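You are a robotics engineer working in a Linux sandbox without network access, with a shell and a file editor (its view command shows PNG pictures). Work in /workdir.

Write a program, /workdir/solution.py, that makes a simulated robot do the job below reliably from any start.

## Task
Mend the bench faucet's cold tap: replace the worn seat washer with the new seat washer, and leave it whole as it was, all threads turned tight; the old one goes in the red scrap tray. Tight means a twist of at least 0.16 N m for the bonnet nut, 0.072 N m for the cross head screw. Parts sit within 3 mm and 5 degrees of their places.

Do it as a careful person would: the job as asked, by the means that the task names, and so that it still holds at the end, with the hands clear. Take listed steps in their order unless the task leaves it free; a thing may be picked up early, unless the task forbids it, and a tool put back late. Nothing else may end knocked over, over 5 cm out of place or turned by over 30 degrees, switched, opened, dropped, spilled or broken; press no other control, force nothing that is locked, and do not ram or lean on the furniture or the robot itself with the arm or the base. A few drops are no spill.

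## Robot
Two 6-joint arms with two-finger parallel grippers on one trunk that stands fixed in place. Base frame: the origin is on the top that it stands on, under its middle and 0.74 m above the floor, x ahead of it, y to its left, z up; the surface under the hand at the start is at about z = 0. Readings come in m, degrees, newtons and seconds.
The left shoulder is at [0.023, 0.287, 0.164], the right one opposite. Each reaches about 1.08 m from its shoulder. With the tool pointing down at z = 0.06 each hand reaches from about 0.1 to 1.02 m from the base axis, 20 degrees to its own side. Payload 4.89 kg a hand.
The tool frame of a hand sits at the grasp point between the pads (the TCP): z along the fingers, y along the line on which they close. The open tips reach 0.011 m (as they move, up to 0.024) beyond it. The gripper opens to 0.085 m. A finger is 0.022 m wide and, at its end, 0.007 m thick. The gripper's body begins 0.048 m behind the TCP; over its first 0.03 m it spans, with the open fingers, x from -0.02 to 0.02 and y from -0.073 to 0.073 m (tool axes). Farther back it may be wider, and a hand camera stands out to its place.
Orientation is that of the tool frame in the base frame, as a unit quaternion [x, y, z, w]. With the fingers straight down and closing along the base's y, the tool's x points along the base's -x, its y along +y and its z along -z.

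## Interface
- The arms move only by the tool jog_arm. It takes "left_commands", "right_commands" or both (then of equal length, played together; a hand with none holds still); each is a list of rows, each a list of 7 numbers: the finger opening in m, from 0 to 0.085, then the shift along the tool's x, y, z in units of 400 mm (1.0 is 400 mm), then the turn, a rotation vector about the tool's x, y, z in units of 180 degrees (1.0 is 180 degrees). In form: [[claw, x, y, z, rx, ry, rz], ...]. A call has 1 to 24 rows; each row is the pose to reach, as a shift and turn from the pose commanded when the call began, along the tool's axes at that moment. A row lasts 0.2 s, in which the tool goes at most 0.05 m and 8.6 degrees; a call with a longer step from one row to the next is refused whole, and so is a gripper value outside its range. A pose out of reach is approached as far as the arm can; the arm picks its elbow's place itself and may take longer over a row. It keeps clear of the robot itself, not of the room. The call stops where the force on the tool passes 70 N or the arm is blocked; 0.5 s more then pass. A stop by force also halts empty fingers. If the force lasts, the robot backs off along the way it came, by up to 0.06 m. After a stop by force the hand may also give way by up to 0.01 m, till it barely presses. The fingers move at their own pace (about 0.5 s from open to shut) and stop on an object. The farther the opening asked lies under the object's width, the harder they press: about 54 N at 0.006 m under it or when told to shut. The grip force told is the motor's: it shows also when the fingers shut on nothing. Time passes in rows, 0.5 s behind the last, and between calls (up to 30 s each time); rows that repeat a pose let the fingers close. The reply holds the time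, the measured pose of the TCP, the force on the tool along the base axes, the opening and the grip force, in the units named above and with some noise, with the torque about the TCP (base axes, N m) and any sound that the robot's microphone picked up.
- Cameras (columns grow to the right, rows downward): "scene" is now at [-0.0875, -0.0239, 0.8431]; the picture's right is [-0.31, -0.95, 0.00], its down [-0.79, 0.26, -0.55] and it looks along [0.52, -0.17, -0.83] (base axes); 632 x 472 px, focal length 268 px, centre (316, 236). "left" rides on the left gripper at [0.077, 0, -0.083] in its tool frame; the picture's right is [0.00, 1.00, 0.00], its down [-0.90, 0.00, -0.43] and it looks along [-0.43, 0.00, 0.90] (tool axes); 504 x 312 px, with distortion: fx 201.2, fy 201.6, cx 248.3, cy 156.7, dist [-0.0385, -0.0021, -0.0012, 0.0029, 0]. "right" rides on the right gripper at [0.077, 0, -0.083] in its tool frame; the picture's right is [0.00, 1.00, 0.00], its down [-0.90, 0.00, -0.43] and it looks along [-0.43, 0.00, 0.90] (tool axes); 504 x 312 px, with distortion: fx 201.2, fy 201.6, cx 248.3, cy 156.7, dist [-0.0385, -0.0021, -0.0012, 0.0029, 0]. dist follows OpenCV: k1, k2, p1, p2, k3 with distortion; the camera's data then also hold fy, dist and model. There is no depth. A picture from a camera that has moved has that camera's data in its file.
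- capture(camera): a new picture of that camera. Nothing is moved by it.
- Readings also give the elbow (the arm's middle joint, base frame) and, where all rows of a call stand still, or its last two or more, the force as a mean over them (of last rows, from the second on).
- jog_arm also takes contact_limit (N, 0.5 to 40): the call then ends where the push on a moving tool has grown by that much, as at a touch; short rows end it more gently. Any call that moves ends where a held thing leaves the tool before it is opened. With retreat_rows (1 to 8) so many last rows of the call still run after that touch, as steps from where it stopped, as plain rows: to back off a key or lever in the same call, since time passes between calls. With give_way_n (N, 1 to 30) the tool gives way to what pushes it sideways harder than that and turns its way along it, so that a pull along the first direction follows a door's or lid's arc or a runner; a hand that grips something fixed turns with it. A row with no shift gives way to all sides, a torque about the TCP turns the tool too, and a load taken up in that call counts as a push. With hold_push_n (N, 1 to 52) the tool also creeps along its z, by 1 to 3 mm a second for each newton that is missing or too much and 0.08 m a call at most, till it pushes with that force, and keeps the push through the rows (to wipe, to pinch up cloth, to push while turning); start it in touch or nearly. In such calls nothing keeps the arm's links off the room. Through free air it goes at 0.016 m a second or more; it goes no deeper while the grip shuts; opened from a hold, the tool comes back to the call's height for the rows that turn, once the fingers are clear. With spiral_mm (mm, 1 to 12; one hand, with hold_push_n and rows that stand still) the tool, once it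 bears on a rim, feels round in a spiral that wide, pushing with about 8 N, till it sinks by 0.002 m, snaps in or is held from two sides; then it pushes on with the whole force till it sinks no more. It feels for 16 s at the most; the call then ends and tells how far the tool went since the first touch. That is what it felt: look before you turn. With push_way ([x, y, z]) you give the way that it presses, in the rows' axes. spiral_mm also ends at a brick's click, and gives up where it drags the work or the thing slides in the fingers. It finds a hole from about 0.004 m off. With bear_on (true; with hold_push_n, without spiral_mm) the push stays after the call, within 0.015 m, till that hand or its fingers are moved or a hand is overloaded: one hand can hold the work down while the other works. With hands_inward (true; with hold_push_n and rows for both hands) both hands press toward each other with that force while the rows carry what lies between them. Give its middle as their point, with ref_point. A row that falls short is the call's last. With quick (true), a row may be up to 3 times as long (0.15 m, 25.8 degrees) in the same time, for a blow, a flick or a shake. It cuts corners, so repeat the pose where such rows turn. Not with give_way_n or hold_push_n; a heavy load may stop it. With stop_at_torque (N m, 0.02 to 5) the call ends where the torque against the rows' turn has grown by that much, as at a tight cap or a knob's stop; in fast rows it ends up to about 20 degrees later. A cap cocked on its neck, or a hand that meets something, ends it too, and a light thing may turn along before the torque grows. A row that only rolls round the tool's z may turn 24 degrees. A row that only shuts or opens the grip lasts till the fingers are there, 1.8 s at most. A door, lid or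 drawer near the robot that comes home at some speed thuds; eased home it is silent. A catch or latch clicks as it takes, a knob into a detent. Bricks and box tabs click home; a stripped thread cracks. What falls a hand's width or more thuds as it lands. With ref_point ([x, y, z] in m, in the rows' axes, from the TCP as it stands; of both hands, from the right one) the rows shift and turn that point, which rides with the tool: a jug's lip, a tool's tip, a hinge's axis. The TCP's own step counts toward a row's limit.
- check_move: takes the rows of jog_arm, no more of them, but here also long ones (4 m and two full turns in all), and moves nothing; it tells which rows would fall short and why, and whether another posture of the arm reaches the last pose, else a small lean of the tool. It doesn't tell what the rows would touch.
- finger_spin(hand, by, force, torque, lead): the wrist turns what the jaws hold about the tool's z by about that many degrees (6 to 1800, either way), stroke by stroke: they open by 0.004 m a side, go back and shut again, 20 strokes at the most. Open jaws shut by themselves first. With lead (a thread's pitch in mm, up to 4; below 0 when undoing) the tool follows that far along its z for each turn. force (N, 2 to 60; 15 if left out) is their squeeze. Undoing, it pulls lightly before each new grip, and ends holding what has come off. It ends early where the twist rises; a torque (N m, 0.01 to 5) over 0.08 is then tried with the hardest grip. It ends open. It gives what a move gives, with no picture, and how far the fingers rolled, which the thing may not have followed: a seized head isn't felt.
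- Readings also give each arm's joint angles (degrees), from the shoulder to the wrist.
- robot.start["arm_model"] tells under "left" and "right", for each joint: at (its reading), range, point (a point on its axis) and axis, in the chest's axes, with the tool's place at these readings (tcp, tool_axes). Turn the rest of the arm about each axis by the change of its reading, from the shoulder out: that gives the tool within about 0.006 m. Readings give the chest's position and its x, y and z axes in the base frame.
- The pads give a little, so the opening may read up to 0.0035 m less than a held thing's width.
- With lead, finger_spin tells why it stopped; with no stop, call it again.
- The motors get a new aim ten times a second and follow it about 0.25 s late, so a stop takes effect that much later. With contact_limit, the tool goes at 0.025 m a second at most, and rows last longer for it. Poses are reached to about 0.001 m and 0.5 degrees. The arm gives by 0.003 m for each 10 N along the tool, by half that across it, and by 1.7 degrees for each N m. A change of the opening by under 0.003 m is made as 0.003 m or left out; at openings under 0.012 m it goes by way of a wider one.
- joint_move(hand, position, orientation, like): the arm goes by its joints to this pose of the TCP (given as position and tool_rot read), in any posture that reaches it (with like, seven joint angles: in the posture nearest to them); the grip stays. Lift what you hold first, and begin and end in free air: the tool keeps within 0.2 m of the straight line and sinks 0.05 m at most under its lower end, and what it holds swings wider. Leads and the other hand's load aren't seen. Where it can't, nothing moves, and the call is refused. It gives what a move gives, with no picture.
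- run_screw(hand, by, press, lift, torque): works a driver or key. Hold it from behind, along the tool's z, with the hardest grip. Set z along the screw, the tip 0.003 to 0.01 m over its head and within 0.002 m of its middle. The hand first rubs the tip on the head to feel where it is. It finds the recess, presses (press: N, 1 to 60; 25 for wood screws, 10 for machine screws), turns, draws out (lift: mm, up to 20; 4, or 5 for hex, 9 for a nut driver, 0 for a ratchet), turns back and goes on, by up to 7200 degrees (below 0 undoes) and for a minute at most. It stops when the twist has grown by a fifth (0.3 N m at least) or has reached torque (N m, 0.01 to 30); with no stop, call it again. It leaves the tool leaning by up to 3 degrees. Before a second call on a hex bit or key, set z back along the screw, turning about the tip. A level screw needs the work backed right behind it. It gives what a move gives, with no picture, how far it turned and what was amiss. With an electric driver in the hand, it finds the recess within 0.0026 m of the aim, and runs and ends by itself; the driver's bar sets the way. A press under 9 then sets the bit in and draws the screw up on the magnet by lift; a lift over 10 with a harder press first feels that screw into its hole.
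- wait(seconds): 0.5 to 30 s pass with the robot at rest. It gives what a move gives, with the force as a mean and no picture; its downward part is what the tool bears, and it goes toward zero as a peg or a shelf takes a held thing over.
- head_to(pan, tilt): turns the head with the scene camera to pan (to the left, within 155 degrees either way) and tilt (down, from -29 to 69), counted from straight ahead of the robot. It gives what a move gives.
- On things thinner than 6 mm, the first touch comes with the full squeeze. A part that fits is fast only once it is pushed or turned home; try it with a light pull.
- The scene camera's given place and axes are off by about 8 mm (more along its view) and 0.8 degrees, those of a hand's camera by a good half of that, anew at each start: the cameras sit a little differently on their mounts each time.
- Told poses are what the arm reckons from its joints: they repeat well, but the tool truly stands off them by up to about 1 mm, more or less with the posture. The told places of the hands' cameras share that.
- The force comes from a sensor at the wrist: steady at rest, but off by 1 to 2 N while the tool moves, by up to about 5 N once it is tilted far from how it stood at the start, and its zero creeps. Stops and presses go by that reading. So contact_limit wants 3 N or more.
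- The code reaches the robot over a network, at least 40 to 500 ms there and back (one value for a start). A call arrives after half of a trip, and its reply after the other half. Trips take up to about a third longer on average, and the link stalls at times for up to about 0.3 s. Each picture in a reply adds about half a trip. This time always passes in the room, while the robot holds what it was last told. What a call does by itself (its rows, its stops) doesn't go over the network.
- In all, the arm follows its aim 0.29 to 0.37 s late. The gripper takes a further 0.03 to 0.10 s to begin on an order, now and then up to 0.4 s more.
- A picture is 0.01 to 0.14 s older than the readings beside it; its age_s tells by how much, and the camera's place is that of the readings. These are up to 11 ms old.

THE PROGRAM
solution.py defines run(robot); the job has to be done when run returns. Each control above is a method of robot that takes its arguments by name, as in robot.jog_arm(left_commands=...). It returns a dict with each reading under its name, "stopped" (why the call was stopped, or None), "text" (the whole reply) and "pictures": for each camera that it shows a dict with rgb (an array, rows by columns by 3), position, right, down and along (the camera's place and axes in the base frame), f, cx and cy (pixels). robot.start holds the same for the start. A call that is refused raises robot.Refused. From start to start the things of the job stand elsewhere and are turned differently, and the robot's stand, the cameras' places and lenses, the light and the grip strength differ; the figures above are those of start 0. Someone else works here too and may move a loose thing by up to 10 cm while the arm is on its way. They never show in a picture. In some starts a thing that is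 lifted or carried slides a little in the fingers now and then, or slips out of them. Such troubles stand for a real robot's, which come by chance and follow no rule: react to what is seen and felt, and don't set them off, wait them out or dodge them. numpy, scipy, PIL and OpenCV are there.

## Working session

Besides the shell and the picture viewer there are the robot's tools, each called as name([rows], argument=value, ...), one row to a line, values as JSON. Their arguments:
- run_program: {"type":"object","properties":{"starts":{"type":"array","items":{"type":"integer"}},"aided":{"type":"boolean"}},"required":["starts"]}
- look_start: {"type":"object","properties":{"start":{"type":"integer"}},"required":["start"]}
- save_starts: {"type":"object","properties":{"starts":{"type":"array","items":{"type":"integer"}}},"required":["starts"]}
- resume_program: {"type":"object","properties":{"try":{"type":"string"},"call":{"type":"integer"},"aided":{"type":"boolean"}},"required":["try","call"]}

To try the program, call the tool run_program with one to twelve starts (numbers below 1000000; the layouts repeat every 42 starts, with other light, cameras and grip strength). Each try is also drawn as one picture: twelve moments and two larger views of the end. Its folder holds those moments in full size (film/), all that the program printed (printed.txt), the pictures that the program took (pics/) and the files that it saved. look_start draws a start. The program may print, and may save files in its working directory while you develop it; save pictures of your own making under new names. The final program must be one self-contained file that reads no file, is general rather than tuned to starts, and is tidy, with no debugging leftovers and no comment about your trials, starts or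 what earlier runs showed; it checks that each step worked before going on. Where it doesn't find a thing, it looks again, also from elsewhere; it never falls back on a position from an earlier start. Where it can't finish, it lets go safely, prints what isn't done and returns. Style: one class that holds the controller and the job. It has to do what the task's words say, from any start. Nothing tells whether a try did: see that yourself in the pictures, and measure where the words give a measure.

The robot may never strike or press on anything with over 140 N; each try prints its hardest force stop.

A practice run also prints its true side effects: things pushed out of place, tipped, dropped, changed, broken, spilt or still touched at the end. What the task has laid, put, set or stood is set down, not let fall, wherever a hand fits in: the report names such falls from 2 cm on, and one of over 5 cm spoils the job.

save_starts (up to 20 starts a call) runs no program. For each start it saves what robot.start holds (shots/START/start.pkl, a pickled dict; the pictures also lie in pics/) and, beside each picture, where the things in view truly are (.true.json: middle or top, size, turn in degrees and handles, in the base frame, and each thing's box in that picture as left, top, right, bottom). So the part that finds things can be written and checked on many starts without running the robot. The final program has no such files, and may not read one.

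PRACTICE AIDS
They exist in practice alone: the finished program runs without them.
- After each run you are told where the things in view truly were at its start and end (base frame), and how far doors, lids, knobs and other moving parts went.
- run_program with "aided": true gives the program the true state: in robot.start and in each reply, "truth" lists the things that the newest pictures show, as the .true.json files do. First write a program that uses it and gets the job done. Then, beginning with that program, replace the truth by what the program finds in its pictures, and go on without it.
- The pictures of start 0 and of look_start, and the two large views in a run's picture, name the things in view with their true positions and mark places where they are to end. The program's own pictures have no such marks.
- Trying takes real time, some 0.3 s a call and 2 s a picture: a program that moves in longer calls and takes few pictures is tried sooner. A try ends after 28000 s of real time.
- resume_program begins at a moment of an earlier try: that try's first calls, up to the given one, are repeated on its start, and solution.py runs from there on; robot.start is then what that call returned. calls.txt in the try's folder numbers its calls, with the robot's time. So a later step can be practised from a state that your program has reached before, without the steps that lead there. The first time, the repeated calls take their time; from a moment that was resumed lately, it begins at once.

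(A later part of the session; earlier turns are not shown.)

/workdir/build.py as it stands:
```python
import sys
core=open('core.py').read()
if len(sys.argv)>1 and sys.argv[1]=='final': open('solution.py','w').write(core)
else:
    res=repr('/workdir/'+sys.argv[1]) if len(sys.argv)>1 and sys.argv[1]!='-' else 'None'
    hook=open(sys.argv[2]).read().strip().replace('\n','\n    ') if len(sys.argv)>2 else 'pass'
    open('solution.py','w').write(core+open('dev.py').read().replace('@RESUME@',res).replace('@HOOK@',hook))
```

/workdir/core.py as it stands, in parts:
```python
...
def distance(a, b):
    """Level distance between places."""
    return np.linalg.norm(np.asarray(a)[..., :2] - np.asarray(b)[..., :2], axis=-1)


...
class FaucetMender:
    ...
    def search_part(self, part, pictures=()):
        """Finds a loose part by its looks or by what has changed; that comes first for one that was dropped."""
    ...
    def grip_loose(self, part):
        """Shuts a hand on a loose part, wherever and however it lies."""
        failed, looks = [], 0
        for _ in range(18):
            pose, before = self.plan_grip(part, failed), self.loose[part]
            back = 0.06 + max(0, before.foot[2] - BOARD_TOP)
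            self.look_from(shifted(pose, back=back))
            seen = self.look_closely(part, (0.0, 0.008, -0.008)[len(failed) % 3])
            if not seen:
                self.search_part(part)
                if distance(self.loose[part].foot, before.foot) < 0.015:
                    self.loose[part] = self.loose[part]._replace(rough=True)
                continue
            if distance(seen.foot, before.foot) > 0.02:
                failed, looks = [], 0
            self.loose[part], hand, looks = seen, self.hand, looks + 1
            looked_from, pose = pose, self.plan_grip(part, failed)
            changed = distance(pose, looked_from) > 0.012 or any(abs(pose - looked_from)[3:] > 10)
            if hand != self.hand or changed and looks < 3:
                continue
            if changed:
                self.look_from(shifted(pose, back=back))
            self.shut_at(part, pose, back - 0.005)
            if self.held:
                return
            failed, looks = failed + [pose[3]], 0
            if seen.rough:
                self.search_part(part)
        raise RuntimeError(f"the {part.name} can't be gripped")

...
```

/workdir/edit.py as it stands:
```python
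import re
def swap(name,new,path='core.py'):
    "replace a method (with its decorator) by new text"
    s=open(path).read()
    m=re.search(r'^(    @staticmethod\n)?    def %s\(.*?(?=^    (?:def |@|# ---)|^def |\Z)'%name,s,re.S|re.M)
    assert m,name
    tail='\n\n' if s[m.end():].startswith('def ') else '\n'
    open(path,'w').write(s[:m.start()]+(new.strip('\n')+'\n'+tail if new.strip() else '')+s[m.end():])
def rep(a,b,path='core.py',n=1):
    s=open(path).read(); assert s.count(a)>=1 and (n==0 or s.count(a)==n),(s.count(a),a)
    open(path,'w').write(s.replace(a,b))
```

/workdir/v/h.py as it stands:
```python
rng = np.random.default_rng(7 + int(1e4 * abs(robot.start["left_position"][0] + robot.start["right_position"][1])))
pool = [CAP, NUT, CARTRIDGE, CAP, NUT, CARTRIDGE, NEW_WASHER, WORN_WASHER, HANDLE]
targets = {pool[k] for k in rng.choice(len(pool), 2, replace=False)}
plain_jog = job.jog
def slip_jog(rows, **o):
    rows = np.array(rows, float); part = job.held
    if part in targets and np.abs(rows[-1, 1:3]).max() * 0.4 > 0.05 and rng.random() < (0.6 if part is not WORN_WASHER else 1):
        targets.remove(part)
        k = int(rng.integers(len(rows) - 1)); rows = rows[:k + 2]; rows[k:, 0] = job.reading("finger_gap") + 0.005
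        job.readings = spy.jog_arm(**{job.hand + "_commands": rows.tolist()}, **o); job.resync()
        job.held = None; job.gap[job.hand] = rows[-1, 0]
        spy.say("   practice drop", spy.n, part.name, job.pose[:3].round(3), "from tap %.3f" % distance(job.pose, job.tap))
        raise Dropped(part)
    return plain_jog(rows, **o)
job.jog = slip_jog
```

```bash
cd /workdir && cat > v/e2.py <<'E'
import sys; sys.path.insert(0,'.')
from edit import *
rep('''            if not seen:
                self.search_part(part)
                if distance(self.loose[part].foot, before.foot) < 0.015:
                    self.loose[part] = self.loose[part]._replace(rough=True)
                continue
''','''            if not seen:
                self.search_part(part)
                if distance(self.loose[part].foot, before.foot) < 0.015:
                    self.loose[part] = self.loose[part]._replace(rough=True)
                else:
                    failed, looks = [], 0
                continue
''')
E
python v/e2.py; echo 'del job.todo[2:]' > v/h.py; python build.py runs/059_start6/x_ck7.pkl v/h.py
for s in 8 13 12; do echo "=== $s"; grep -n "practice drop\|== call\|!!\|~press\|~moved\|~find" runs/059_start$s/x_log.txt | tail -n 22 | cut -c1-170; done
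```

```text
=== 8
380:   ~find_part new washer [ 0.2901 -0.1281  0.    ] angle 0 n=0 err 0.9 true [0.29, -0.129, 0.006] tilt 0 yaw 167.0
402:   ~press_home new washer True -2.4
403:== call 407 t 767 done: fit the new washer 
408:   ~find_part cartridge [ 0.161  -0.1406  0.    ] angle 90 n=0 err 1.2 true [0.16, -0.14, 0.021] tilt 0 yaw -76.0
431:   ~press_home cartridge True -1.3
432:== call 434 t 814 done: fit the cartridge 
437:   ~find_part bonnet nut [ 0.2208 -0.0766  0.    ] angle 73 n=0 err 4.5 true [0.22, -0.081, 0.013] tilt 0 yaw 44.0
498:   ~press_home bonnet nut True 0.3
499:== call 495 t 932 done: fit and tighten the bonnet nut worker left tap-true [ 0.3 -0.3]
504:   ~find_part handle [ 0.321  -0.2014  0.    ] angle 135 n=0 err 2.6 true [0.32, -0.199, 0.024] tilt 0 yaw -75.0
512:   ~moved 506 cross head screw [0.32, -0.199, 0.042] -> [0.32, -0.199, 0.072] yaw 132.0 132.0 tilt 0
514:   ~moved 508 cross head screw [0.32, -0.199, 0.072] -> [0.32, -0.199, 0.227] yaw 132.0 132.0 tilt 0
516:   ~moved 509 cross head screw [0.32, -0.199, 0.227] -> [0.417, -0.079, 0.226] yaw 132.0 132.0 tilt 0
518:   ~moved 510 cross head screw [0.417, -0.079, 0.226] -> [0.417, -0.079, 0.185] yaw 132.0 132.0 tilt 0
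520:   ~moved 511 cross head screw [0.417, -0.079, 0.185] -> [0.416, -0.08, 0.138] yaw 132.0 132.0 tilt 0
529:   ~press_home handle True -0.1
530:== call 519 t 976 done: fit the handle 
540:   ~press_home screw True -0.5
541:== call 528 t 990 done: see the screw into the handle 
650:== call 638 t 1230 done: tighten the screw tip [  3.7  -0.1 107.5]
655:   ~find_part blue cap [ 0.4197 -0.2288  0.    ] angle 45 n=0 err 1.2 true [0.42, -0.23, 0.007] tilt 180 yaw 11.0
933:   !! 924 left hand out of reach, approached as far as the arm can: row 8 (row 8: joint 3 at its end (1 is at the shoulder); short by 0.004 m and 0.0 degrees)
=== 13
495:   ~press_home cartridge True -1.8
496:== call 498 t 957 done: fit the cartridge 
501:   ~find_part bonnet nut [ 0.4533 -0.3509  0.    ] angle 164 n=0 err 4.3 true [0.449, -0.351, 0.013] tilt 180 yaw -99.0
505:   ~moved 506 bonnet nut [0.449, -0.351, 0.013] -> [0.426, -0.269, 0.013] yaw -99.0 -99.0 tilt 180
512:   ~find_part bonnet nut [ 0.427  -0.2665  0.    ] angle 45 n=0 err 2.7 true [0.426, -0.269, 0.013] tilt 180 yaw -99.0
517:   ~find_part bonnet nut [ 0.4253 -0.2661  0.    ] angle 135 n=0 err 3.0 true [0.426, -0.269, 0.013] tilt 180 yaw -99.0
660:   ~find_part bonnet nut [ 0.4111 -0.2459  0.    ] angle 162 n=0 err 1.1 true [0.411, -0.247, 0.013] tilt 0 yaw -176.0
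729:   ~press_home bonnet nut True 0.6
730:== call 736 t 1392 done: fit and tighten the bonnet nut worker right tap-true [ 0.1 -0.1]
735:   ~find_part handle [ 0.3797 -0.3197  0.    ] angle 63 n=0 err 0.8 true [0.379, -0.32, 0.024] tilt 0 yaw -109.0
746:   ~moved 750 cross head screw [0.381, -0.32, 0.042] -> [0.38, -0.32, 0.072] yaw 102.0 102.0 tilt 0
748:   ~moved 752 cross head screw [0.38, -0.32, 0.072] -> [0.381, -0.321, 0.227] yaw 102.0 102.0 tilt 0
750:   ~moved 753 cross head screw [0.381, -0.321, 0.227] -> [0.283, -0.213, 0.227] yaw 102.0 102.0 tilt 0
752:   ~moved 754 cross head screw [0.283, -0.213, 0.227] -> [0.283, -0.212, 0.185] yaw 102.0 102.0 tilt 0
754:   ~moved 755 cross head screw [0.283, -0.212, 0.185] -> [0.282, -0.212, 0.138] yaw 102.0 101.0 tilt 0
763:   ~press_home handle True -0.5
764:== call 763 t 1440 done: fit the handle 
772:   ~press_home screw True 0.2
773:== call 770 t 1451 done: see the screw into the handle 
892:== call 890 t 1708 done: tighten the screw tip [  3.4  -0.  107.6]
897:   ~find_part blue cap [ 0.1507 -0.1656  0.    ] angle 135 n=0 err 0.5 true [0.151, -0.166, 0.007] tilt 180 yaw -102.0
994:   !! 989 stopped in row 14 (right hand): the force on the tool passed its limit at 75 N (the readings are from after the stop); the commanded pose is now the measure
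=== 12
679:   ~find_change bonnet nut [0.4735 0.0807 0.    ] angle 0 n=0 err 35.3 true [0.44, 0.092, 0.013] tilt 180 yaw 85.0
683:   ~find_part bonnet nut [0.4793 0.081  0.    ] angle 45 n=0 err 40.8 true [0.44, 0.092, 0.013] tilt 180 yaw 85.0
713:   ~find_change bonnet nut [0.4724 0.081  0.    ] angle 0 n=0 err 34.2 true [0.44, 0.092, 0.013] tilt 180 yaw 85.0
717:   ~find_part bonnet nut [0.4776 0.0806 0.    ] angle 135 n=0 err 39.3 true [0.44, 0.092, 0.013] tilt 180 yaw 85.0
747:   ~find_change bonnet nut [0.4723 0.0821 0.    ] angle 0 n=0 err 33.7 true [0.44, 0.092, 0.013] tilt 180 yaw 85.0
751:   ~find_part bonnet nut [0.4794 0.0818 0.    ] angle 45 n=0 err 40.7 true [0.44, 0.092, 0.013] tilt 180 yaw 85.0
758:   ~find_part bonnet nut [0.4796 0.0817 0.    ] angle 90 n=0 err 40.9 true [0.44, 0.092, 0.013] tilt 180 yaw 85.0
789:   ~find_change bonnet nut [0.4744 0.0811 0.    ] angle 0 n=0 err 38.0 true [0.439, 0.095, 0.013] tilt 180 yaw 86.0
793:   ~find_part bonnet nut [0.4796 0.0811 0.    ] angle 45 n=0 err 42.9 true [0.439, 0.095, 0.013] tilt 180 yaw 86.0
824:   ~find_change bonnet nut [0.4745 0.0809 0.    ] angle 0 n=0 err 38.2 true [0.439, 0.095, 0.013] tilt 180 yaw 86.0
828:   ~find_part bonnet nut [0.4772 0.0808 0.    ] angle 45 n=0 err 40.8 true [0.439, 0.095, 0.013] tilt 180 yaw 86.0
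858:   ~find_change bonnet nut [0.4737 0.0817 0.    ] angle 0 n=0 err 37.2 true [0.439, 0.095, 0.013] tilt 180 yaw 86.0
862:   ~find_part bonnet nut [0.4788 0.0822 0.    ] angle 45 n=0 err 41.8 true [0.439, 0.095, 0.013] tilt 180 yaw 86.0
868:   ~find_part bonnet nut [0.4792 0.0815 0.    ] angle 180 n=0 err 42.4 true [0.439, 0.095, 0.013] tilt 180 yaw 86.0
874:   ~find_part bonnet nut [0.479  0.0822 0.    ] angle 135 n=0 err 42.0 true [0.439, 0.095, 0.013] tilt 180 yaw 86.0
912:   ~find_change bonnet nut [0.473  0.0816 0.    ] angle 0 n=0 err 36.6 true [0.439, 0.095, 0.013] tilt 180 yaw 86.0
916:   ~find_part bonnet nut [0.476  0.0769 0.    ] angle 63 n=0 err 41.2 true [0.439, 0.095, 0.013] tilt 180 yaw 86.0
946:   ~find_change bonnet nut [0.4742 0.0813 0.    ] angle 0 n=0 err 39.5 true [0.438, 0.097, 0.013] tilt 180 yaw 86.0
950:   ~find_part bonnet nut [0.4767 0.0822 0.    ] angle 180 n=0 err 41.4 true [0.438, 0.097, 0.013] tilt 180 yaw 86.0
980:   ~find_change bonnet nut [0.4742 0.0826 0.    ] angle 0 n=0 err 39.0 true [0.438, 0.097, 0.013] tilt 180 yaw 86.0
984:   ~find_part bonnet nut [0.4788 0.0832 0.    ] angle 45 n=0 err 43.1 true [0.438, 0.097, 0.013] tilt 180 yaw 86.0
1015:   ~find_change bonnet nut [0.4734 0.0823 0.    ] angle 0 n=0 err 39.3 true [0.437, 0.097, 0.013] tilt 180 yaw 86.0
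```

resume_program(try="059_start6", call=64, aided=true)

```text
start 6: the program ran to its end; ended at 353 s after 145 calls; force stops 0; side effects: none; picture: runs/060_start6/film.png
truly, at the start (base frame, m): bench faucet middle [0.266, 0.115, 0.077], turned -56.0 degrees; fluted cold handle middle [0.319, 0.089, 0.116], turned -56.0 degrees; blue button cap middle [0.319, 0.089, 0.144], turned -56.0 degrees; scrap top [0.318, -0.134, 0.004], turned -96.0 degrees; short cross screwdriver middle [0.423, 0.468, 0.086], turned -90.0 degrees; faucet leaflet middle [0.624, 0.096, 0.133], turned -90.0 degrees; red scrap tray middle [0.318, -0.134, 0.011], turned -96.0 degrees; faucet parts board middle [0.362, 0.487, 0.03], turned -90.0 degrees
truly, at the end (base frame, m): bench faucet middle [0.266, 0.115, 0.077], turned -56.0 degrees; new seat washer middle [0.208, -0.002, 0.006], turned -94.0 degrees; fluted cold handle middle [0.319, 0.089, 0.116], turned -56.0 degrees; scrap top [0.318, -0.134, 0.004], turned -96.0 degrees; red scrap tray middle [0.318, -0.134, 0.011], turned -96.0 degrees; faucet leaflet middle [0.624, 0.096, 0.133], turned -90.0 degrees; short cross screwdriver middle [0.423, 0.468, 0.086], turned -90.0 degrees; faucet parts board middle [0.362, 0.487, 0.03], turned -90.0 degrees
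The cold tap has its new washer and is whole again.
```

```bash
cd /workdir; grep -v "capture\|set_fingers" runs/060_start6/x_log.txt | tail -n 62 | cut -c1-165
```

```text
   ~held 57 new seat washer [-1.6  0.4 18.3] tilt 58 
 60  179.7 l   231.9    66.0  213.0   40.0   0.1 F  -0.2  -0.1  -0.2 Tz -0.02 g 14.5 25N move<travel<set_down<shift_loose<take_loose<lay_ready  
 61  181.2 l   216.7   -13.1  212.4   40.0   0.1 F   0.0   0.3   0.3 Tz  0.00 g 14.5 25N move<travel<set_down<shift_loose<take_loose<lay_ready  
   ~held 61 new seat washer [-1.7 -0.  16.4] tilt 58 (SLID)
 62  183.4 l   216.3   -12.5   52.7   40.0   0.1 F  -0.4   0.2   0.3 Tz  0.00 g 14.1 25N move<travel<set_down<shift_loose<take_loose<lay_ready  
 63  187.4 l   216.8   -12.8   24.9   40.0   0.1 F   0.1  -0.1   1.2 Tz  0.00 g 14.1 24N feel<set_down<shift_loose<take_loose<lay_ready  STOP
 65  191.3 l   216.4   -12.8   74.7   40.0   0.1 F   0.1   0.1  -0.1 Tz -0.02 g 28.8  0N move<set_down<shift_loose<take_loose<lay_ready  
 67  193.7 l   220.4    -9.5   86.0   40.0   0.1 F  -0.3  -0.7  -0.1 Tz -0.02 g 84.8  0N move<travel<look_from<grip_loose<take_loose<lay_ready  
   ~find_part new washer [ 0.2181 -0.006   0.    ] angle 0 n=0 err 1.5 true [0.217, -0.007, 0.007] tilt 90 yaw 4.0
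 71  198.1 l   218.1    -6.2   81.6   40.0   0.1 F   0.4   0.0   0.8 Tz  0.00 g 29.2  0N feel<shut_at<grip_loose<take_loose<lay_ready  
 72  199.4 l   218.0    -6.2   81.6   40.0   0.1 F   0.1   0.1   0.6 Tz  0.00 g 29.2  0N move<settle<shut_at<grip_loose<take_loose<lay_ready  
 73  203.4 l   217.8    -6.1   26.1   40.0   0.1 F   0.4   0.7   0.6 Tz  0.00 g 29.2  0N feel<shut_at<grip_loose<take_loose<lay_ready  
 76  209.4 l   217.6    -6.0   25.9  -49.9   0.1 F   0.2   0.6   0.5 Tz  0.00 g 39.7  0N roll<turn_to<round_at<take_loose<lay_ready  
 77  210.7 l   217.8    -5.9   27.9  -49.9   0.1 F  -0.4  -0.3   0.4 Tz -0.01 g 39.7  0N move<settle<round_at<take_loose<lay_ready  
 80  216.8 l   217.8    -5.9   27.9   39.9   0.1 F  -0.2   0.3   0.4 Tz -0.01 g 39.9  0N roll<turn_to<round_at<take_loose<lay_ready  
 81  218.1 l   217.8    -5.9   28.0   39.9   0.1 F  -0.2   0.3   0.5 Tz -0.01 g 39.9  0N move<settle<round_at<take_loose<lay_ready  
 84  223.7 l   217.7    -5.9   27.8   -4.8   0.1 F   0.5   0.1   0.0 Tz  0.00 g 40.3  0N roll<turn_to<round_at<take_loose<lay_ready  
 85  225.0 l   217.7    -5.9   27.9   -4.8   0.1 F   0.4   0.3   0.2 Tz  0.00 g 40.3  0N move<settle<round_at<take_loose<lay_ready  
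 88  230.9 l   217.7    -5.9   27.6   84.9   0.0 F  -0.6   0.4   0.6 Tz -0.01 g 39.9  0N roll<turn_to<round_at<take_loose<lay_ready  
 89  232.3 l   217.7    -5.9   27.6   84.9   0.0 F  -0.3   0.4   0.8 Tz  0.00 g 39.9  0N move<settle<round_at<take_loose<lay_ready  
 92  238.4 l   217.6    -6.4   88.0   84.9  -0.1 F  -0.1   0.5   0.2 Tz -0.01 g 54.0  0N move<rise<let_be<take_loose<lay_ready  
 94  240.0 l   216.5   -12.1   75.4   84.9  -0.1 F  -0.1   0.3   0.8 Tz  0.00 g 54.0  0N move<travel<upend<take_loose<lay_ready  
 96  245.6 l   216.6   -12.6   25.9   84.9  -0.1 F  -0.2   0.2   0.7 Tz  0.00 g 44.1  0N feel<upend<take_loose<lay_ready  
 98  249.5 l   216.8   -12.5   43.7   84.9  -0.1 F   0.2   0.1  -0.2 Tz -0.01 g 12.0 19N move<shift_loose<upend<take_loose<lay_ready  
   ~held 98 new seat washer [-6.5  0.4 18.7] tilt 90 
101  252.2 l   216.3   -13.6  212.8   84.9  -0.1 F   0.0  -0.2   0.3 Tz -0.02 g 12.0 18N move<travel<set_down<shift_loose<upend<take_loose<lay_ready  
102  256.1 l   359.4   249.8  233.4  -19.9  -0.2 F  -0.2  -0.2   0.4 Tz  0.00 g 12.0 18N move<travel<set_down<shift_loose<upend<take_loose<lay_ready  
103  260.4 l   200.7   -14.5  212.3 -125.3  66.2 F  -0.4  -2.2  -0.9 Tz  0.15 g 12.0 18N move<travel<set_down<shift_loose<upend<take_loose<lay_ready  
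   ~held 103 new seat washer [-6.1 -0.4 19.1] tilt 156 (SLID)
104  262.5 l   201.1   -13.3   46.5 -125.0  65.9 F  -0.4  -2.4  -1.2 Tz  0.16 g 12.0 18N move<travel<set_down<shift_loose<upend<take_loose<lay_ready  
105  266.4 l   201.0   -13.3   21.2 -125.0  66.1 F  -1.1  -2.4  -0.3 Tz  0.06 g 12.0 19N feel<set_down<shift_loose<upend<take_loose<lay_ready  STOP
107  270.2 l   200.8   -13.4   71.3 -125.0  66.0 F  -1.4  -2.9  -1.9 Tz  0.09 g 29.2  0N move<set_down<shift_loose<upend<take_loose<lay_ready  
110  272.4 l   174.3   -50.5   91.4 -125.1  66.0 F  -0.6  -1.9  -1.2 Tz  0.10 g 85.3  0N move<travel<look_from<grip_loose<take_loose<lay_ready  
111  274.1 l   174.5   -50.5  209.4 -125.1  66.0 F  -1.2  -2.1  -2.0 Tz  0.04 g 85.3  0N move<travel<look_from<grip_loose<take_loose<lay_ready  
112  277.9 l   359.6   250.8  228.9  -47.6  -0.2 F  -0.6  -0.1   0.2 Tz  0.00 g 85.3  0N move<travel<look_from<grip_loose<take_loose<lay_ready  
113  281.0 l   209.4    -0.4  209.2   30.0  -0.0 F   0.3   0.3  -0.1 Tz  0.00 g 85.3  0N move<travel<look_from<grip_loose<take_loose<lay_ready  
114  282.9 l   210.6     0.1   86.1   30.0   0.1 F  -0.6   0.3   0.2 Tz  0.01 g 85.3  0N move<travel<look_from<grip_loose<take_loose<lay_ready  
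   ~find_part new washer [ 0.2081 -0.0024  0.    ] angle 0 n=0 err 0.6 true [0.208, -0.003, 0.006] tilt 180 yaw -95.0
118  287.4 l   208.1    -2.7   81.6   30.0   0.1 F   0.0   0.4   0.4 Tz  0.00 g 29.2  0N feel<shut_at<grip_loose<take_loose<lay_ready  
119  288.7 l   208.1    -2.7   81.7   30.0   0.1 F  -0.2   0.4   0.3 Tz  0.00 g 29.2  0N move<settle<shut_at<grip_loose<take_loose<lay_ready  
120  290.0 l   208.1    -2.7   81.7   30.0   0.1 F  -0.1   0.2   0.9 Tz  0.00 g 29.2  0N move<settle<shut_at<grip_loose<take_loose<lay_ready  
121  291.4 l   208.4    -2.6   80.5   30.0   0.1 F   0.2   0.0   0.5 Tz  0.00 g 29.2  0N move<settle<shut_at<grip_loose<take_loose<lay_ready  
122  295.3 l   208.2    -2.3   26.1   30.0   0.1 F  -0.1   0.3   0.8 Tz  0.01 g 29.2  0N feel<shut_at<grip_loose<take_loose<lay_ready  
125  301.7 l   208.0    -2.3   26.0  -59.9  -0.1 F  -0.1   0.0   0.5 Tz  0.01 g 40.3  0N roll<turn_to<round_at<take_loose<lay_ready  
126  303.0 l   208.3    -2.2   27.9  -59.8  -0.1 F  -0.3   0.6  -0.1 Tz -0.01 g 40.3  0N move<settle<round_at<take_loose<lay_ready  
129  309.2 l   208.5    -2.2   27.8   29.9  -0.2 F   0.3   0.0   0.6 Tz  0.00 g 40.3  0N roll<turn_to<round_at<take_loose<lay_ready  
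130  310.5 l   208.5    -2.2   27.8   29.9  -0.2 F   0.4   0.1   0.6 Tz  0.00 g 40.3  0N move<settle<round_at<take_loose<lay_ready  
133  316.3 l   208.4    -2.4   77.8   29.9   0.1 F   0.1   0.3   0.0 Tz -0.01 g 29.2  0N move<rise<lay_ready  
== call 133 t 316 done: lay the new washer ready 
135  318.5 l   208.2    -2.3  210.1   29.9   0.1 F   0.3   0.3  -0.6 Tz -0.01 g 29.2  0N move<travel<hover_over_tap<grip_at_tap<find_axis  
136  321.2 l   318.0    89.8  209.8  -26.1  -0.1 F  -0.5  -0.3   0.2 Tz  0.00 g 29.2  0N move<travel<hover_over_tap<grip_at_tap<find_axis  
138  324.5 l   318.2    89.8  182.4  -26.1  -0.1 F  -0.1  -0.1   0.9 Tz  0.01 g 55.2  0N move<settle<grip_at_tap<find_axis  
139  328.2 l   319.0    89.5  131.2  -26.1  -0.1 F  -0.7   0.5   0.8 Tz  0.00 g 55.2  0N feel<grip_at_tap<find_axis  
140  329.5 l   319.0    89.5  131.3  -26.1  -0.1 F  -0.4   0.3   0.9 Tz  0.00 g 55.2  0N move<settle<grip_at_tap<find_axis  
143  335.5 l   318.7    89.4  191.1  -26.1  -0.1 F  -0.3   0.3  -0.1 Tz -0.02 g 54.8  0N move<rise<find_axis  
144  337.4 l   318.7    89.4  191.0  -86.0  -0.1 F   0.2  -0.1  -0.4 Tz -0.02 g 54.8  0N roll<turn_to<travel<hover_over_tap<grip_at_tap<find_axis  
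145  338.7 l   318.6    88.7  209.2  -86.0  -0.1 F  -0.2   0.8  -0.8 Tz -0.01 g 54.8  0N move<travel<hover_over_tap<grip_at_tap<find_axis  
147  341.8 l   318.5    88.6  182.1  -86.0  -0.1 F   0.1   0.3   0.7 Tz  0.02 g 54.8  0N move<settle<grip_at_tap<find_axis  
148  345.5 l   318.4    89.3  131.3  -86.0  -0.1 F   0.4   0.1   1.2 Tz  0.01 g 54.8  0N feel<grip_at_tap<find_axis  
149  346.9 l   318.4    89.3  131.3  -86.0  -0.1 F   0.0   0.0   1.2 Tz  0.01 g 54.8  0N move<settle<grip_at_tap<find_axis  
152  352.8 l   318.2    89.2  190.9  -86.0  -0.2 F   0.1   0.1  -0.3 Tz -0.01 g 54.8  0N move<rise<find_axis  
== call 152 t 353 done: find the cold tap's axis worker left tap-true [-0.5 -0.3]
```

```bash
cd /workdir && python build.py final && grep -n "dbg\|print(" solution.py; awk 'length>120' solution.py | wc -l; python -m pyflakes solution.py 2>&1 | head; cp core.py old/core_061.py
```

```text
1578:            print("The cold tap has its new washer and is whole again.")
1580:            print(f"Stopped: {trouble}. Not done: {'; '.join(step[0] for step in self.todo)}.")
5
python3.13: No module named pyflakes
```

run_program(starts=[86,87,88,89,90,91,92,93,94,95,96,97])

```text
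start 86: the program ran to its end; ended at 1112 s after 609 calls; force stops 0; side effects: none; picture: runs/061_start86/film.png
truly, at the start (base frame, m): bench faucet middle [0.28, -0.101, 0.077], turned -89.0 degrees; new seat washer middle [0.272, 0.081, 0.006], turned -123.0 degrees; fluted cold handle middle [0.31, -0.152, 0.116], turned -89.0 degrees; blue button cap middle [0.31, -0.152, 0.144], turned -89.0 degrees; scrap top [0.329, -0.403, 0.004], turned -112.0 degrees; short cross screwdriver middle [0.352, 0.21, 0.086], turned -99.0 degrees; faucet leaflet middle [0.621, -0.181, 0.133], turned -88.0 degrees; red shop towel middle [0.323, -0.674, 0.018], its own corners [[0.279, -0.665, 0.001], [0.243, -0.732, 0.015], [0.362, -0.822, 0.003], [0.341, -0.547, 0.001]], 33% lying open; red scrap tray middle [0.329, -0.403, 0.011], turned -112.0 degrees
truly, at the end (base frame, m): bench faucet middle [0.28, -0.102, 0.077], turned -89.0 degrees; new seat washer middle [0.31, -0.152, 0.096], turned 48.0 degrees; fluted cold handle middle [0.31, -0.152, 0.116], turned -87.0 degrees; blue button cap middle [0.31, -0.152, 0.144], turned -90.0 degrees; worn seat washer middle [0.327, -0.402, 0.01], turned 155.0 degrees; scrap top [0.329, -0.403, 0.004], turned -112.0 degrees; red scrap tray middle [0.329, -0.403, 0.011], turned -112.0 degrees; faucet leaflet middle [0.621, -0.181, 0.133], turned -88.0 degrees
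The cold tap has its new washer and is whole again.

start 87: the program ran to its end; ended at 1118 s after 648 calls; force stops 0; side effects: none; picture: runs/061_start87/film.png
truly, at the start (base frame, m): bench faucet middle [0.232, -0.174, 0.077], turned -128.0 degrees; fluted cold handle middle [0.224, -0.231, 0.116], turned -128.0 degrees; blue button cap middle [0.224, -0.231, 0.144], turned -128.0 degrees; faucet leaflet middle [0.525, -0.143, 0.133], turned -90.0 degrees; short cross screwdriver middle [0.32, 0.138, 0.086], turned -89.0 degrees; red shop towel middle [0.223, -0.724, 0.018], its own corners [[0.179, -0.715, 0.001], [0.144, -0.782, 0.015], [0.262, -0.872, 0.003], [0.241, -0.597, 0.001]], 33% lying open
truly, at the end (base frame, m): bench faucet middle [0.232, -0.174, 0.077], turned -128.0 degrees; new seat washer middle [0.223, -0.231, 0.096], turned 76.0 degrees; fluted cold handle middle [0.224, -0.231, 0.116], turned -127.0 degrees; blue button cap middle [0.224, -0.231, 0.144], turned -127.0 degrees; worn seat washer middle [0.211, -0.441, 0.01], turned 173.0 degrees; scrap top [0.213, -0.446, 0.004], turned -88.0 degrees; faucet leaflet middle [0.525, -0.143, 0.133], turned -90.0 degrees
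The cold tap has its new washer and is whole again.

start 88: the program ran to its end; ended at 1157 s after 616 calls; force stops 0; side effects: none; picture: runs/061_start88/film.png
truly, at the start (base frame, m): bench faucet middle [0.301, 0.018, 0.077], turned -114.0 degrees; fluted cold handle middle [0.308, -0.04, 0.116], turned -114.0 degrees; blue button cap middle [0.308, -0.04, 0.144], turned -114.0 degrees; scrap top [0.31, -0.283, 0.004], turned -103.0 degrees; faucet leaflet middle [0.616, 0.075, 0.133], turned -90.0 degrees; short cross screwdriver middle [0.376, 0.357, 0.086], turned -80.0 degrees; red scrap tray middle [0.31, -0.283, 0.011], turned -103.0 degrees
truly, at the end (base frame, m): bench faucet middle [0.301, 0.018, 0.077], turned -114.0 degrees; fluted cold handle middle [0.307, -0.04, 0.116], turned -113.0 degrees; blue button cap middle [0.307, -0.04, 0.144], turned -113.0 degrees; bonnet nut middle [0.307, -0.04, 0.099], turned 79.0 degrees; scrap top [0.31, -0.283, 0.004], turned -103.0 degrees; short cross screwdriver middle [0.376, 0.358, 0.086], turned -80.0 degrees; faucet parts board middle [0.312, 0.366, 0.03], turned -80.0 degrees; red shop towel middle [0.323, -0.524, 0.018], its own corners [[0.279, -0.515, 0.001], [0.243, -0.582, 0.015], [0.361, -0.673, 0.003], [0.341, -0.397, 0.001]], 33% lying open
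The cold tap has its new washer and is whole again.

start 89: the program ran to its end; ended at 1311 s after 634 calls; force stops 0; side effects: none; picture: runs/061_start89/film.png
truly, at the start (base frame, m): bench faucet middle [0.306, 0.067, 0.077], turned -137.0 degrees; fluted cold handle middle [0.289, 0.011, 0.116], turned -137.0 degrees; blue button cap middle [0.289, 0.011, 0.144], turned -137.0 degrees; scrap top [0.34, -0.205, 0.004], turned -120.0 degrees; short cross screwdriver middle [0.445, 0.379, 0.086], turned -98.0 degrees; faucet leaflet middle [0.614, -0.009, 0.133], turned -92.0 degrees; red scrap tray middle [0.34, -0.205, 0.011], turned -120.0 degrees; faucet parts board middle [0.387, 0.407, 0.03], turned -98.0 degrees
truly, at the end (base frame, m): bench faucet middle [0.306, 0.067, 0.077], turned -137.0 degrees; fluted cold handle middle [0.288, 0.012, 0.116], turned -133.0 degrees; blue button cap middle [0.289, 0.011, 0.144], turned -136.0 degrees; worn seat washer middle [0.34, -0.205, 0.01], turned 125.0 degrees; scrap top [0.34, -0.205, 0.004], turned -120.0 degrees; short cross screwdriver middle [0.443, 0.379, 0.085], turned -98.0 degrees; faucet parts board middle [0.385, 0.406, 0.03], turned -99.0 degrees; red shop towel middle [0.323, -0.524, 0.018], its own corners [[0.279, -0.515, 0.001], [0.243, -0.582, 0.015], [0.361, -0.673, 0.003], [0.341, -0.397, 0.001]], 33% lying open
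The cold tap has its new washer and is whole again.

start 90: the program ran to its end; ended at 1917 s after 1146 calls; force stops 0; side effects: none; picture: runs/061_start90/film.png
truly, at the start (base frame, m): bench faucet middle [0.266, 0.115, 0.077], turned -56.0 degrees; new seat washer middle [0.231, 0.325, 0.006], turned 6.0 degrees; fluted cold handle middle [0.319, 0.089, 0.116], turned -56.0 degrees; blue button cap middle [0.319, 0.089, 0.144], turned -56.0 degrees; scrap top [0.318, -0.134, 0.004], turned -96.0 degrees; short cross screwdriver middle [0.423, 0.468, 0.086], turned -90.0 degrees; red scrap tray middle [0.318, -0.134, 0.011], turned -96.0 degrees; faucet parts board middle [0.362, 0.487, 0.03], turned -90.0 degrees; faucet leaflet middle [0.624, 0.096, 0.133], turned -90.0 degrees
truly, at the end (base frame, m): bench faucet middle [0.266, 0.114, 0.077], turned -56.0 degrees; fluted cold handle middle [0.43, -0.031, 0.024], turned -56.0 degrees; blue button cap middle [0.21, -0.02, 0.007], turned -56.0 degrees; cold stem cartridge middle [0.211, -0.101, 0.021], turned -56.0 degrees; bonnet nut middle [0.37, 0.25, 0.013], turned 64.0 degrees; cross head screw middle [0.43, -0.031, 0.042], turned 142.0 degrees; worn seat washer middle [0.319, -0.134, 0.01], turned -52.0 degrees; scrap top [0.318, -0.134, 0.004], turned -96.0 degrees; red scrap tray middle [0.318, -0.134, 0.011], turned -96.0 degrees; faucet leaflet middle [0.624, 0.096, 0.133], turned -90.0 degrees; short cross screwdriver middle [0.423, 0.467, 0.086], turned -90.0 degrees
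Stopped: the new washer can't be gripped. Not done: pick up the new washer, which has slipped out; fit the new washer; fit the cartridge; fit and tighten the bonnet nut; fit the handle; see the screw into the handle; tighten the screw; fit the cap; clear the hand.

start 91: the program ran to its end; ended at 1273 s after 605 calls; force stops 0; side effects: none; picture: runs/061_start91/film.png
truly, at the start (base frame, m): bench faucet middle [0.289, -0.122, 0.077], turned -63.0 degrees; new seat washer middle [0.218, 0.09, 0.015], turned 100.0 degrees; fluted cold handle middle [0.338, -0.154, 0.116], turned -63.0 degrees; blue button cap middle [0.338, -0.154, 0.144], turned -63.0 degrees; scrap top [0.339, -0.388, 0.004], turned -73.0 degrees; red shop towel middle [0.323, -0.674, 0.018], its own corners [[0.279, -0.665, 0.001], [0.243, -0.732, 0.015], [0.362, -0.822, 0.003], [0.341, -0.547, 0.001]], 33% lying open; faucet leaflet middle [0.61, -0.012, 0.133], turned -85.0 degrees; short cross screwdriver middle [0.358, 0.215, 0.086], turned -81.0 degrees; red scrap tray middle [0.339, -0.388, 0.011], turned -73.0 degrees
truly, at the end (base frame, m): bench faucet middle [0.288, -0.122, 0.077], turned -64.0 degrees; new seat washer middle [0.337, -0.155, 0.096], turned 88.0 degrees; fluted cold handle middle [0.337, -0.155, 0.116], turned -63.0 degrees; blue button cap middle [0.337, -0.155, 0.144], turned -63.0 degrees; worn seat washer middle [0.338, -0.382, 0.01], turned -20.0 degrees; scrap top [0.339, -0.388, 0.004], turned -73.0 degrees; red scrap tray middle [0.339, -0.388, 0.011], turned -73.0 degrees
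The cold tap has its new washer and is whole again.

start 92: the program ran to its end; ended at 1174 s after 638 calls; force stops 0; side effects: none; picture: runs/061_start92/film.png
truly, at the start (base frame, m): bench faucet middle [0.376, -0.038, 0.077], turned -76.0 degrees; fluted cold handle middle [0.416, -0.08, 0.116], turned -76.0 degrees; blue button cap middle [0.416, -0.08, 0.144], turned -76.0 degrees; scrap top [0.338, -0.338, 0.004], turned -113.0 degrees; faucet leaflet middle [0.625, -0.075, 0.133], turned -90.0 degrees; short cross screwdriver middle [0.376, 0.261, 0.086], turned -94.0 degrees; red scrap tray middle [0.338, -0.338, 0.011], turned -113.0 degrees
truly, at the end (base frame, m): bench faucet middle [0.376, -0.038, 0.077], turned -76.0 degrees; fluted cold handle middle [0.416, -0.08, 0.116], turned -74.0 degrees; blue button cap middle [0.416, -0.081, 0.144], turned -76.0 degrees; worn seat washer middle [0.333, -0.342, 0.01], turned 39.0 degrees; scrap top [0.338, -0.339, 0.004], turned -113.0 degrees; short cross screwdriver middle [0.377, 0.259, 0.086], turned -94.0 degrees; faucet parts board middle [0.317, 0.285, 0.03], turned -94.0 degrees; red shop towel middle [0.323, -0.624, 0.018], its own corners [[0.279, -0.615, 0.001], [0.243, -0.682, 0.015], [0.361, -0.773, 0.003], [0.341, -0.497, 0.001]], 33% lying open
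The cold tap has its new washer and is whole again.

start 93: the program ran to its end; ended at 1137 s after 644 calls; force stops 0; side effects: none; picture: runs/061_start93/film.png
truly, at the start (base frame, m): bench faucet middle [0.189, -0.094, 0.077], turned -103.0 degrees; fluted cold handle middle [0.206, -0.15, 0.116], turned -103.0 degrees; blue button cap middle [0.206, -0.15, 0.144], turned -103.0 degrees; scrap top [0.259, -0.427, 0.004], turned -53.0 degrees; faucet leaflet middle [0.548, 0.014, 0.133], turned -90.0 degrees; red shop towel middle [0.273, -0.674, 0.018], its own corners [[0.229, -0.665, 0.001], [0.193, -0.732, 0.015], [0.311, -0.823, 0.003], [0.291, -0.547, 0.001]], 33% lying open; red scrap tray middle [0.259, -0.427, 0.011], turned -53.0 degrees; short cross screwdriver middle [0.315, 0.206, 0.086], turned -97.0 degrees
truly, at the end (base frame, m): bench faucet middle [0.189, -0.094, 0.077], turned -103.0 degrees; new seat washer middle [0.206, -0.15, 0.096], turned 168.0 degrees; fluted cold handle middle [0.206, -0.15, 0.116], turned -102.0 degrees; blue button cap middle [0.206, -0.15, 0.144], turned -102.0 degrees; worn seat washer middle [0.258, -0.42, 0.01], turned 178.0 degrees; scrap top [0.259, -0.427, 0.004], turned -53.0 degrees; red scrap tray middle [0.259, -0.427, 0.011], turned -53.0 degrees
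The cold tap has its new washer and is whole again.

start 94: the program ran to its end; ended at 1253 s after 866 calls; force stops 0; side effects: none; picture: runs/061_start94/film.png
truly, at the start (base frame, m): bench faucet middle [0.238, 0.141, 0.077], turned -54.0 degrees; new seat washer middle [0.205, 0.394, 0.015], turned 97.0 degrees; fluted cold handle middle [0.291, 0.117, 0.116], turned -54.0 degrees; blue button cap middle [0.291, 0.117, 0.144], turned -54.0 degrees; scrap top [0.306, -0.132, 0.004], turned -63.0 degrees; short cross screwdriver middle [0.368, 0.48, 0.086], turned -74.0 degrees; faucet leaflet middle [0.623, 0.133, 0.133], turned -88.0 degrees; faucet parts board middle [0.303, 0.482, 0.03], turned -74.0 degrees; red scrap tray middle [0.306, -0.132, 0.011], turned -63.0 degrees
truly, at the end (base frame, m): bench faucet middle [0.238, 0.141, 0.077], turned -54.0 degrees; fluted cold handle middle [0.291, 0.117, 0.116], turned -48.0 degrees; blue button cap middle [0.191, 0.01, 0.007], turned -54.0 degrees; scrap top [0.306, -0.132, 0.004], turned -63.0 degrees; faucet leaflet middle [0.63, 0.131, 0.133], turned -89.0 degrees; faucet parts board middle [0.303, 0.482, 0.03], turned -74.0 degrees; red scrap tray middle [0.306, -0.132, 0.011], turned -63.0 degrees
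Stopped: the left arm was stopped: stopped in row 5 (left hand): the arm was blocked (forearm on something outside); the commanded pose is now the measured one. Not done: see the screw into the handle; tighten the screw; fit the cap; clear the hand.

start 95: the program ran to its end; ended at 1301 s after 646 calls; force stops 0; side effects: none; picture: runs/061_start95/film.png
truly, at the start (base frame, m): bench faucet middle [0.205, -0.166, 0.077], turned -78.0 degrees; fluted cold handle middle [0.244, -0.21, 0.116], turned -78.0 degrees; blue button cap middle [0.244, -0.21, 0.144], turned -78.0 degrees; scrap top [0.244, -0.456, 0.004], turned -108.0 degrees; short cross screwdriver middle [0.324, 0.135, 0.086], turned -90.0 degrees; faucet leaflet middle [0.515, -0.215, 0.133], turned -90.0 degrees; faucet parts board middle [0.263, 0.154, 0.03], turned -90.0 degrees
truly, at the end (base frame, m): bench faucet middle [0.204, -0.167, 0.077], turned -78.0 degrees; new seat washer middle [0.243, -0.21, 0.096], turned -100.0 degrees; fluted cold handle middle [0.243, -0.21, 0.116], turned -70.0 degrees; blue button cap middle [0.243, -0.21, 0.144], turned -78.0 degrees; worn seat washer middle [0.26, -0.462, 0.01], turned -178.0 degrees; scrap top [0.244, -0.456, 0.004], turned -108.0 degrees; faucet leaflet middle [0.515, -0.215, 0.133], turned -90.0 degrees
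The cold tap has its new washer and is whole again.

start 96: the program ran to its end; ended at 1202 s after 621 calls; force stops 0; side effects: none; picture: runs/061_start96/film.png
truly, at the start (base frame, m): bench faucet middle [0.26, 0.065, 0.077], turned -61.0 degrees; new seat washer middle [0.263, 0.387, 0.015], turned 147.0 degrees; fluted cold handle middle [0.31, 0.034, 0.116], turned -61.0 degrees; blue button cap middle [0.31, 0.034, 0.144], turned -61.0 degrees; scrap top [0.298, -0.24, 0.004], turned -69.0 degrees; short cross screwdriver middle [0.396, 0.371, 0.086], turned -85.0 degrees; faucet leaflet middle [0.623, 0.051, 0.133], turned -91.0 degrees; red scrap tray middle [0.298, -0.24, 0.011], turned -69.0 degrees
truly, at the end (base frame, m): bench faucet middle [0.26, 0.065, 0.077], turned -61.0 degrees; fluted cold handle middle [0.31, 0.034, 0.116], turned -61.0 degrees; blue button cap middle [0.31, 0.034, 0.144], turned -61.0 degrees; worn seat washer middle [0.299, -0.24, 0.01], turned -79.0 degrees; scrap top [0.298, -0.24, 0.004], turned -69.0 degrees; short cross screwdriver middle [0.397, 0.371, 0.086], turned -85.0 degrees; faucet parts board middle [0.334, 0.385, 0.03], turned -85.0 degrees; red shop towel middle [0.323, -0.524, 0.018], its own corners [[0.279, -0.515, 0.001], [0.243, -0.582, 0.015], [0.361, -0.673, 0.003], [0.341, -0.397, 0.001]], 33% lying open
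The cold tap has its new washer and is whole again.

start 97: the program ran to its end; ended at 2065 s after 1094 calls; force stops 0; side effects: none; picture: runs/061_start97/film.png
truly, at the start (base frame, m): bench faucet middle [0.272, -0.155, 0.077], turned -109.0 degrees; new seat washer middle [0.248, 0.044, 0.006], turned 90.0 degrees; fluted cold handle middle [0.282, -0.212, 0.116], turned -109.0 degrees; blue button cap middle [0.282, -0.212, 0.144], turned -109.0 degrees; scrap top [0.325, -0.439, 0.004], turned -102.0 degrees; short cross screwdriver middle [0.409, 0.19, 0.086], turned -86.0 degrees; red scrap tray middle [0.325, -0.439, 0.011], turned -102.0 degrees; red shop towel middle [0.323, -0.724, 0.018], its own corners [[0.279, -0.715, 0.001], [0.244, -0.782, 0.015], [0.362, -0.872, 0.003], [0.341, -0.597, 0.001]], 33% lying open; faucet leaflet middle [0.629, -0.217, 0.133], turned -89.0 degrees; faucet parts board middle [0.346, 0.205, 0.03], turned -86.0 degrees
truly, at the end (base frame, m): bench faucet middle [0.271, -0.154, 0.077], turned -109.0 degrees; fluted cold handle middle [0.282, -0.212, 0.116], turned -136.0 degrees; blue button cap middle [0.14, -0.15, 0.007], turned -119.0 degrees; scrap top [0.325, -0.439, 0.004], turned -102.0 degrees; short cross screwdriver middle [0.41, 0.196, 0.086], turned -87.0 degrees; faucet parts board middle [0.347, 0.211, 0.03], turned -85.0 degrees
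Stopped: the screwdriver doesn't go into its stand. Not done: tighten the screw; fit the cap; clear the hand.
```

```bash
cd /workdir; head -n 12 runs/061_start90/calls.txt | cut -c1-250; wc -l runs/061_start9[047]/calls.txt; ls runs/061_start90/pics | grep png | wc -l; cat runs/061_start90/printed.txt
```

```text
1 2.0 s jog_arm
2 4.3 s jog_arm
3 4.6 s capture
4 6.0 s jog_arm
5 9.5 s jog_arm
6 10.8 s jog_arm
7 11.1 s capture
8 16.6 s check_move
9 20.9 s jog_arm
10 21.2 s capture
11 23.4 s jog_arm
12 24.7 s jog_arm
 1146 runs/061_start90/calls.txt
  866 runs/061_start94/calls.txt
 1094 runs/061_start97/calls.txt
 3106 total
200
Stopped: the new washer can't be gripped. Not done: pick up the new washer, which has slipped out; fit the new washer; fit the cartridge; fit and tighten the bonnet nut; fit the handle; see the screw into the handle; tighten the screw; fit the cap; clear the hand.
```

View /workdir/runs/061_start90/film.png

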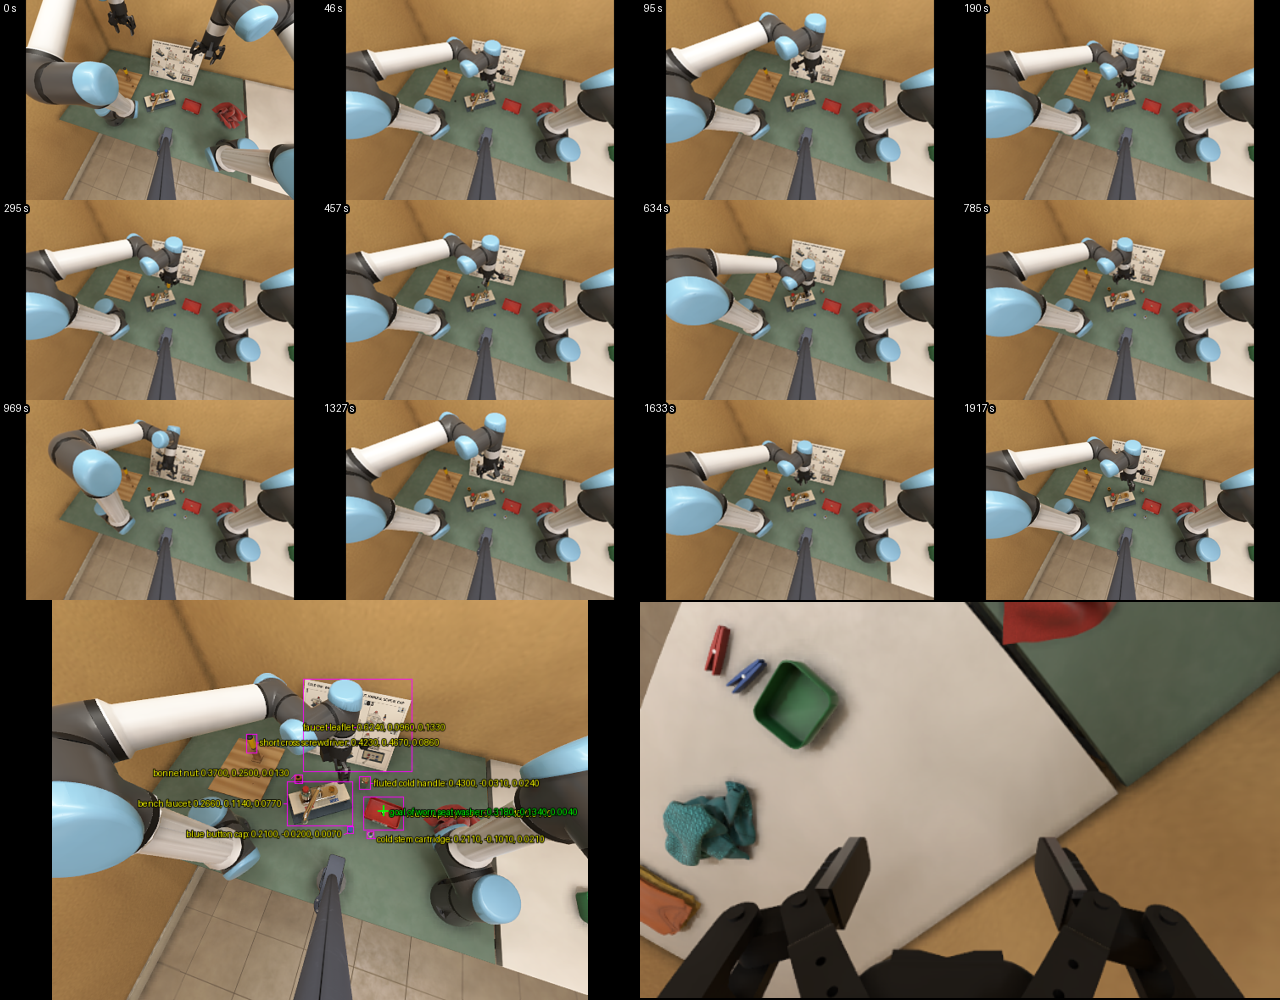

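```bash
cd /workdir && cat > v/h.py <<'E'
plain_change, count = job.find_change, [0]
def limited(part):
    count[0] += 1
    if count[0] > 3: raise RuntimeError("practice cut")
    return plain_change(part)
job.find_change = limited
E
python build.py - v/h.py
```

```text
(no output)
```

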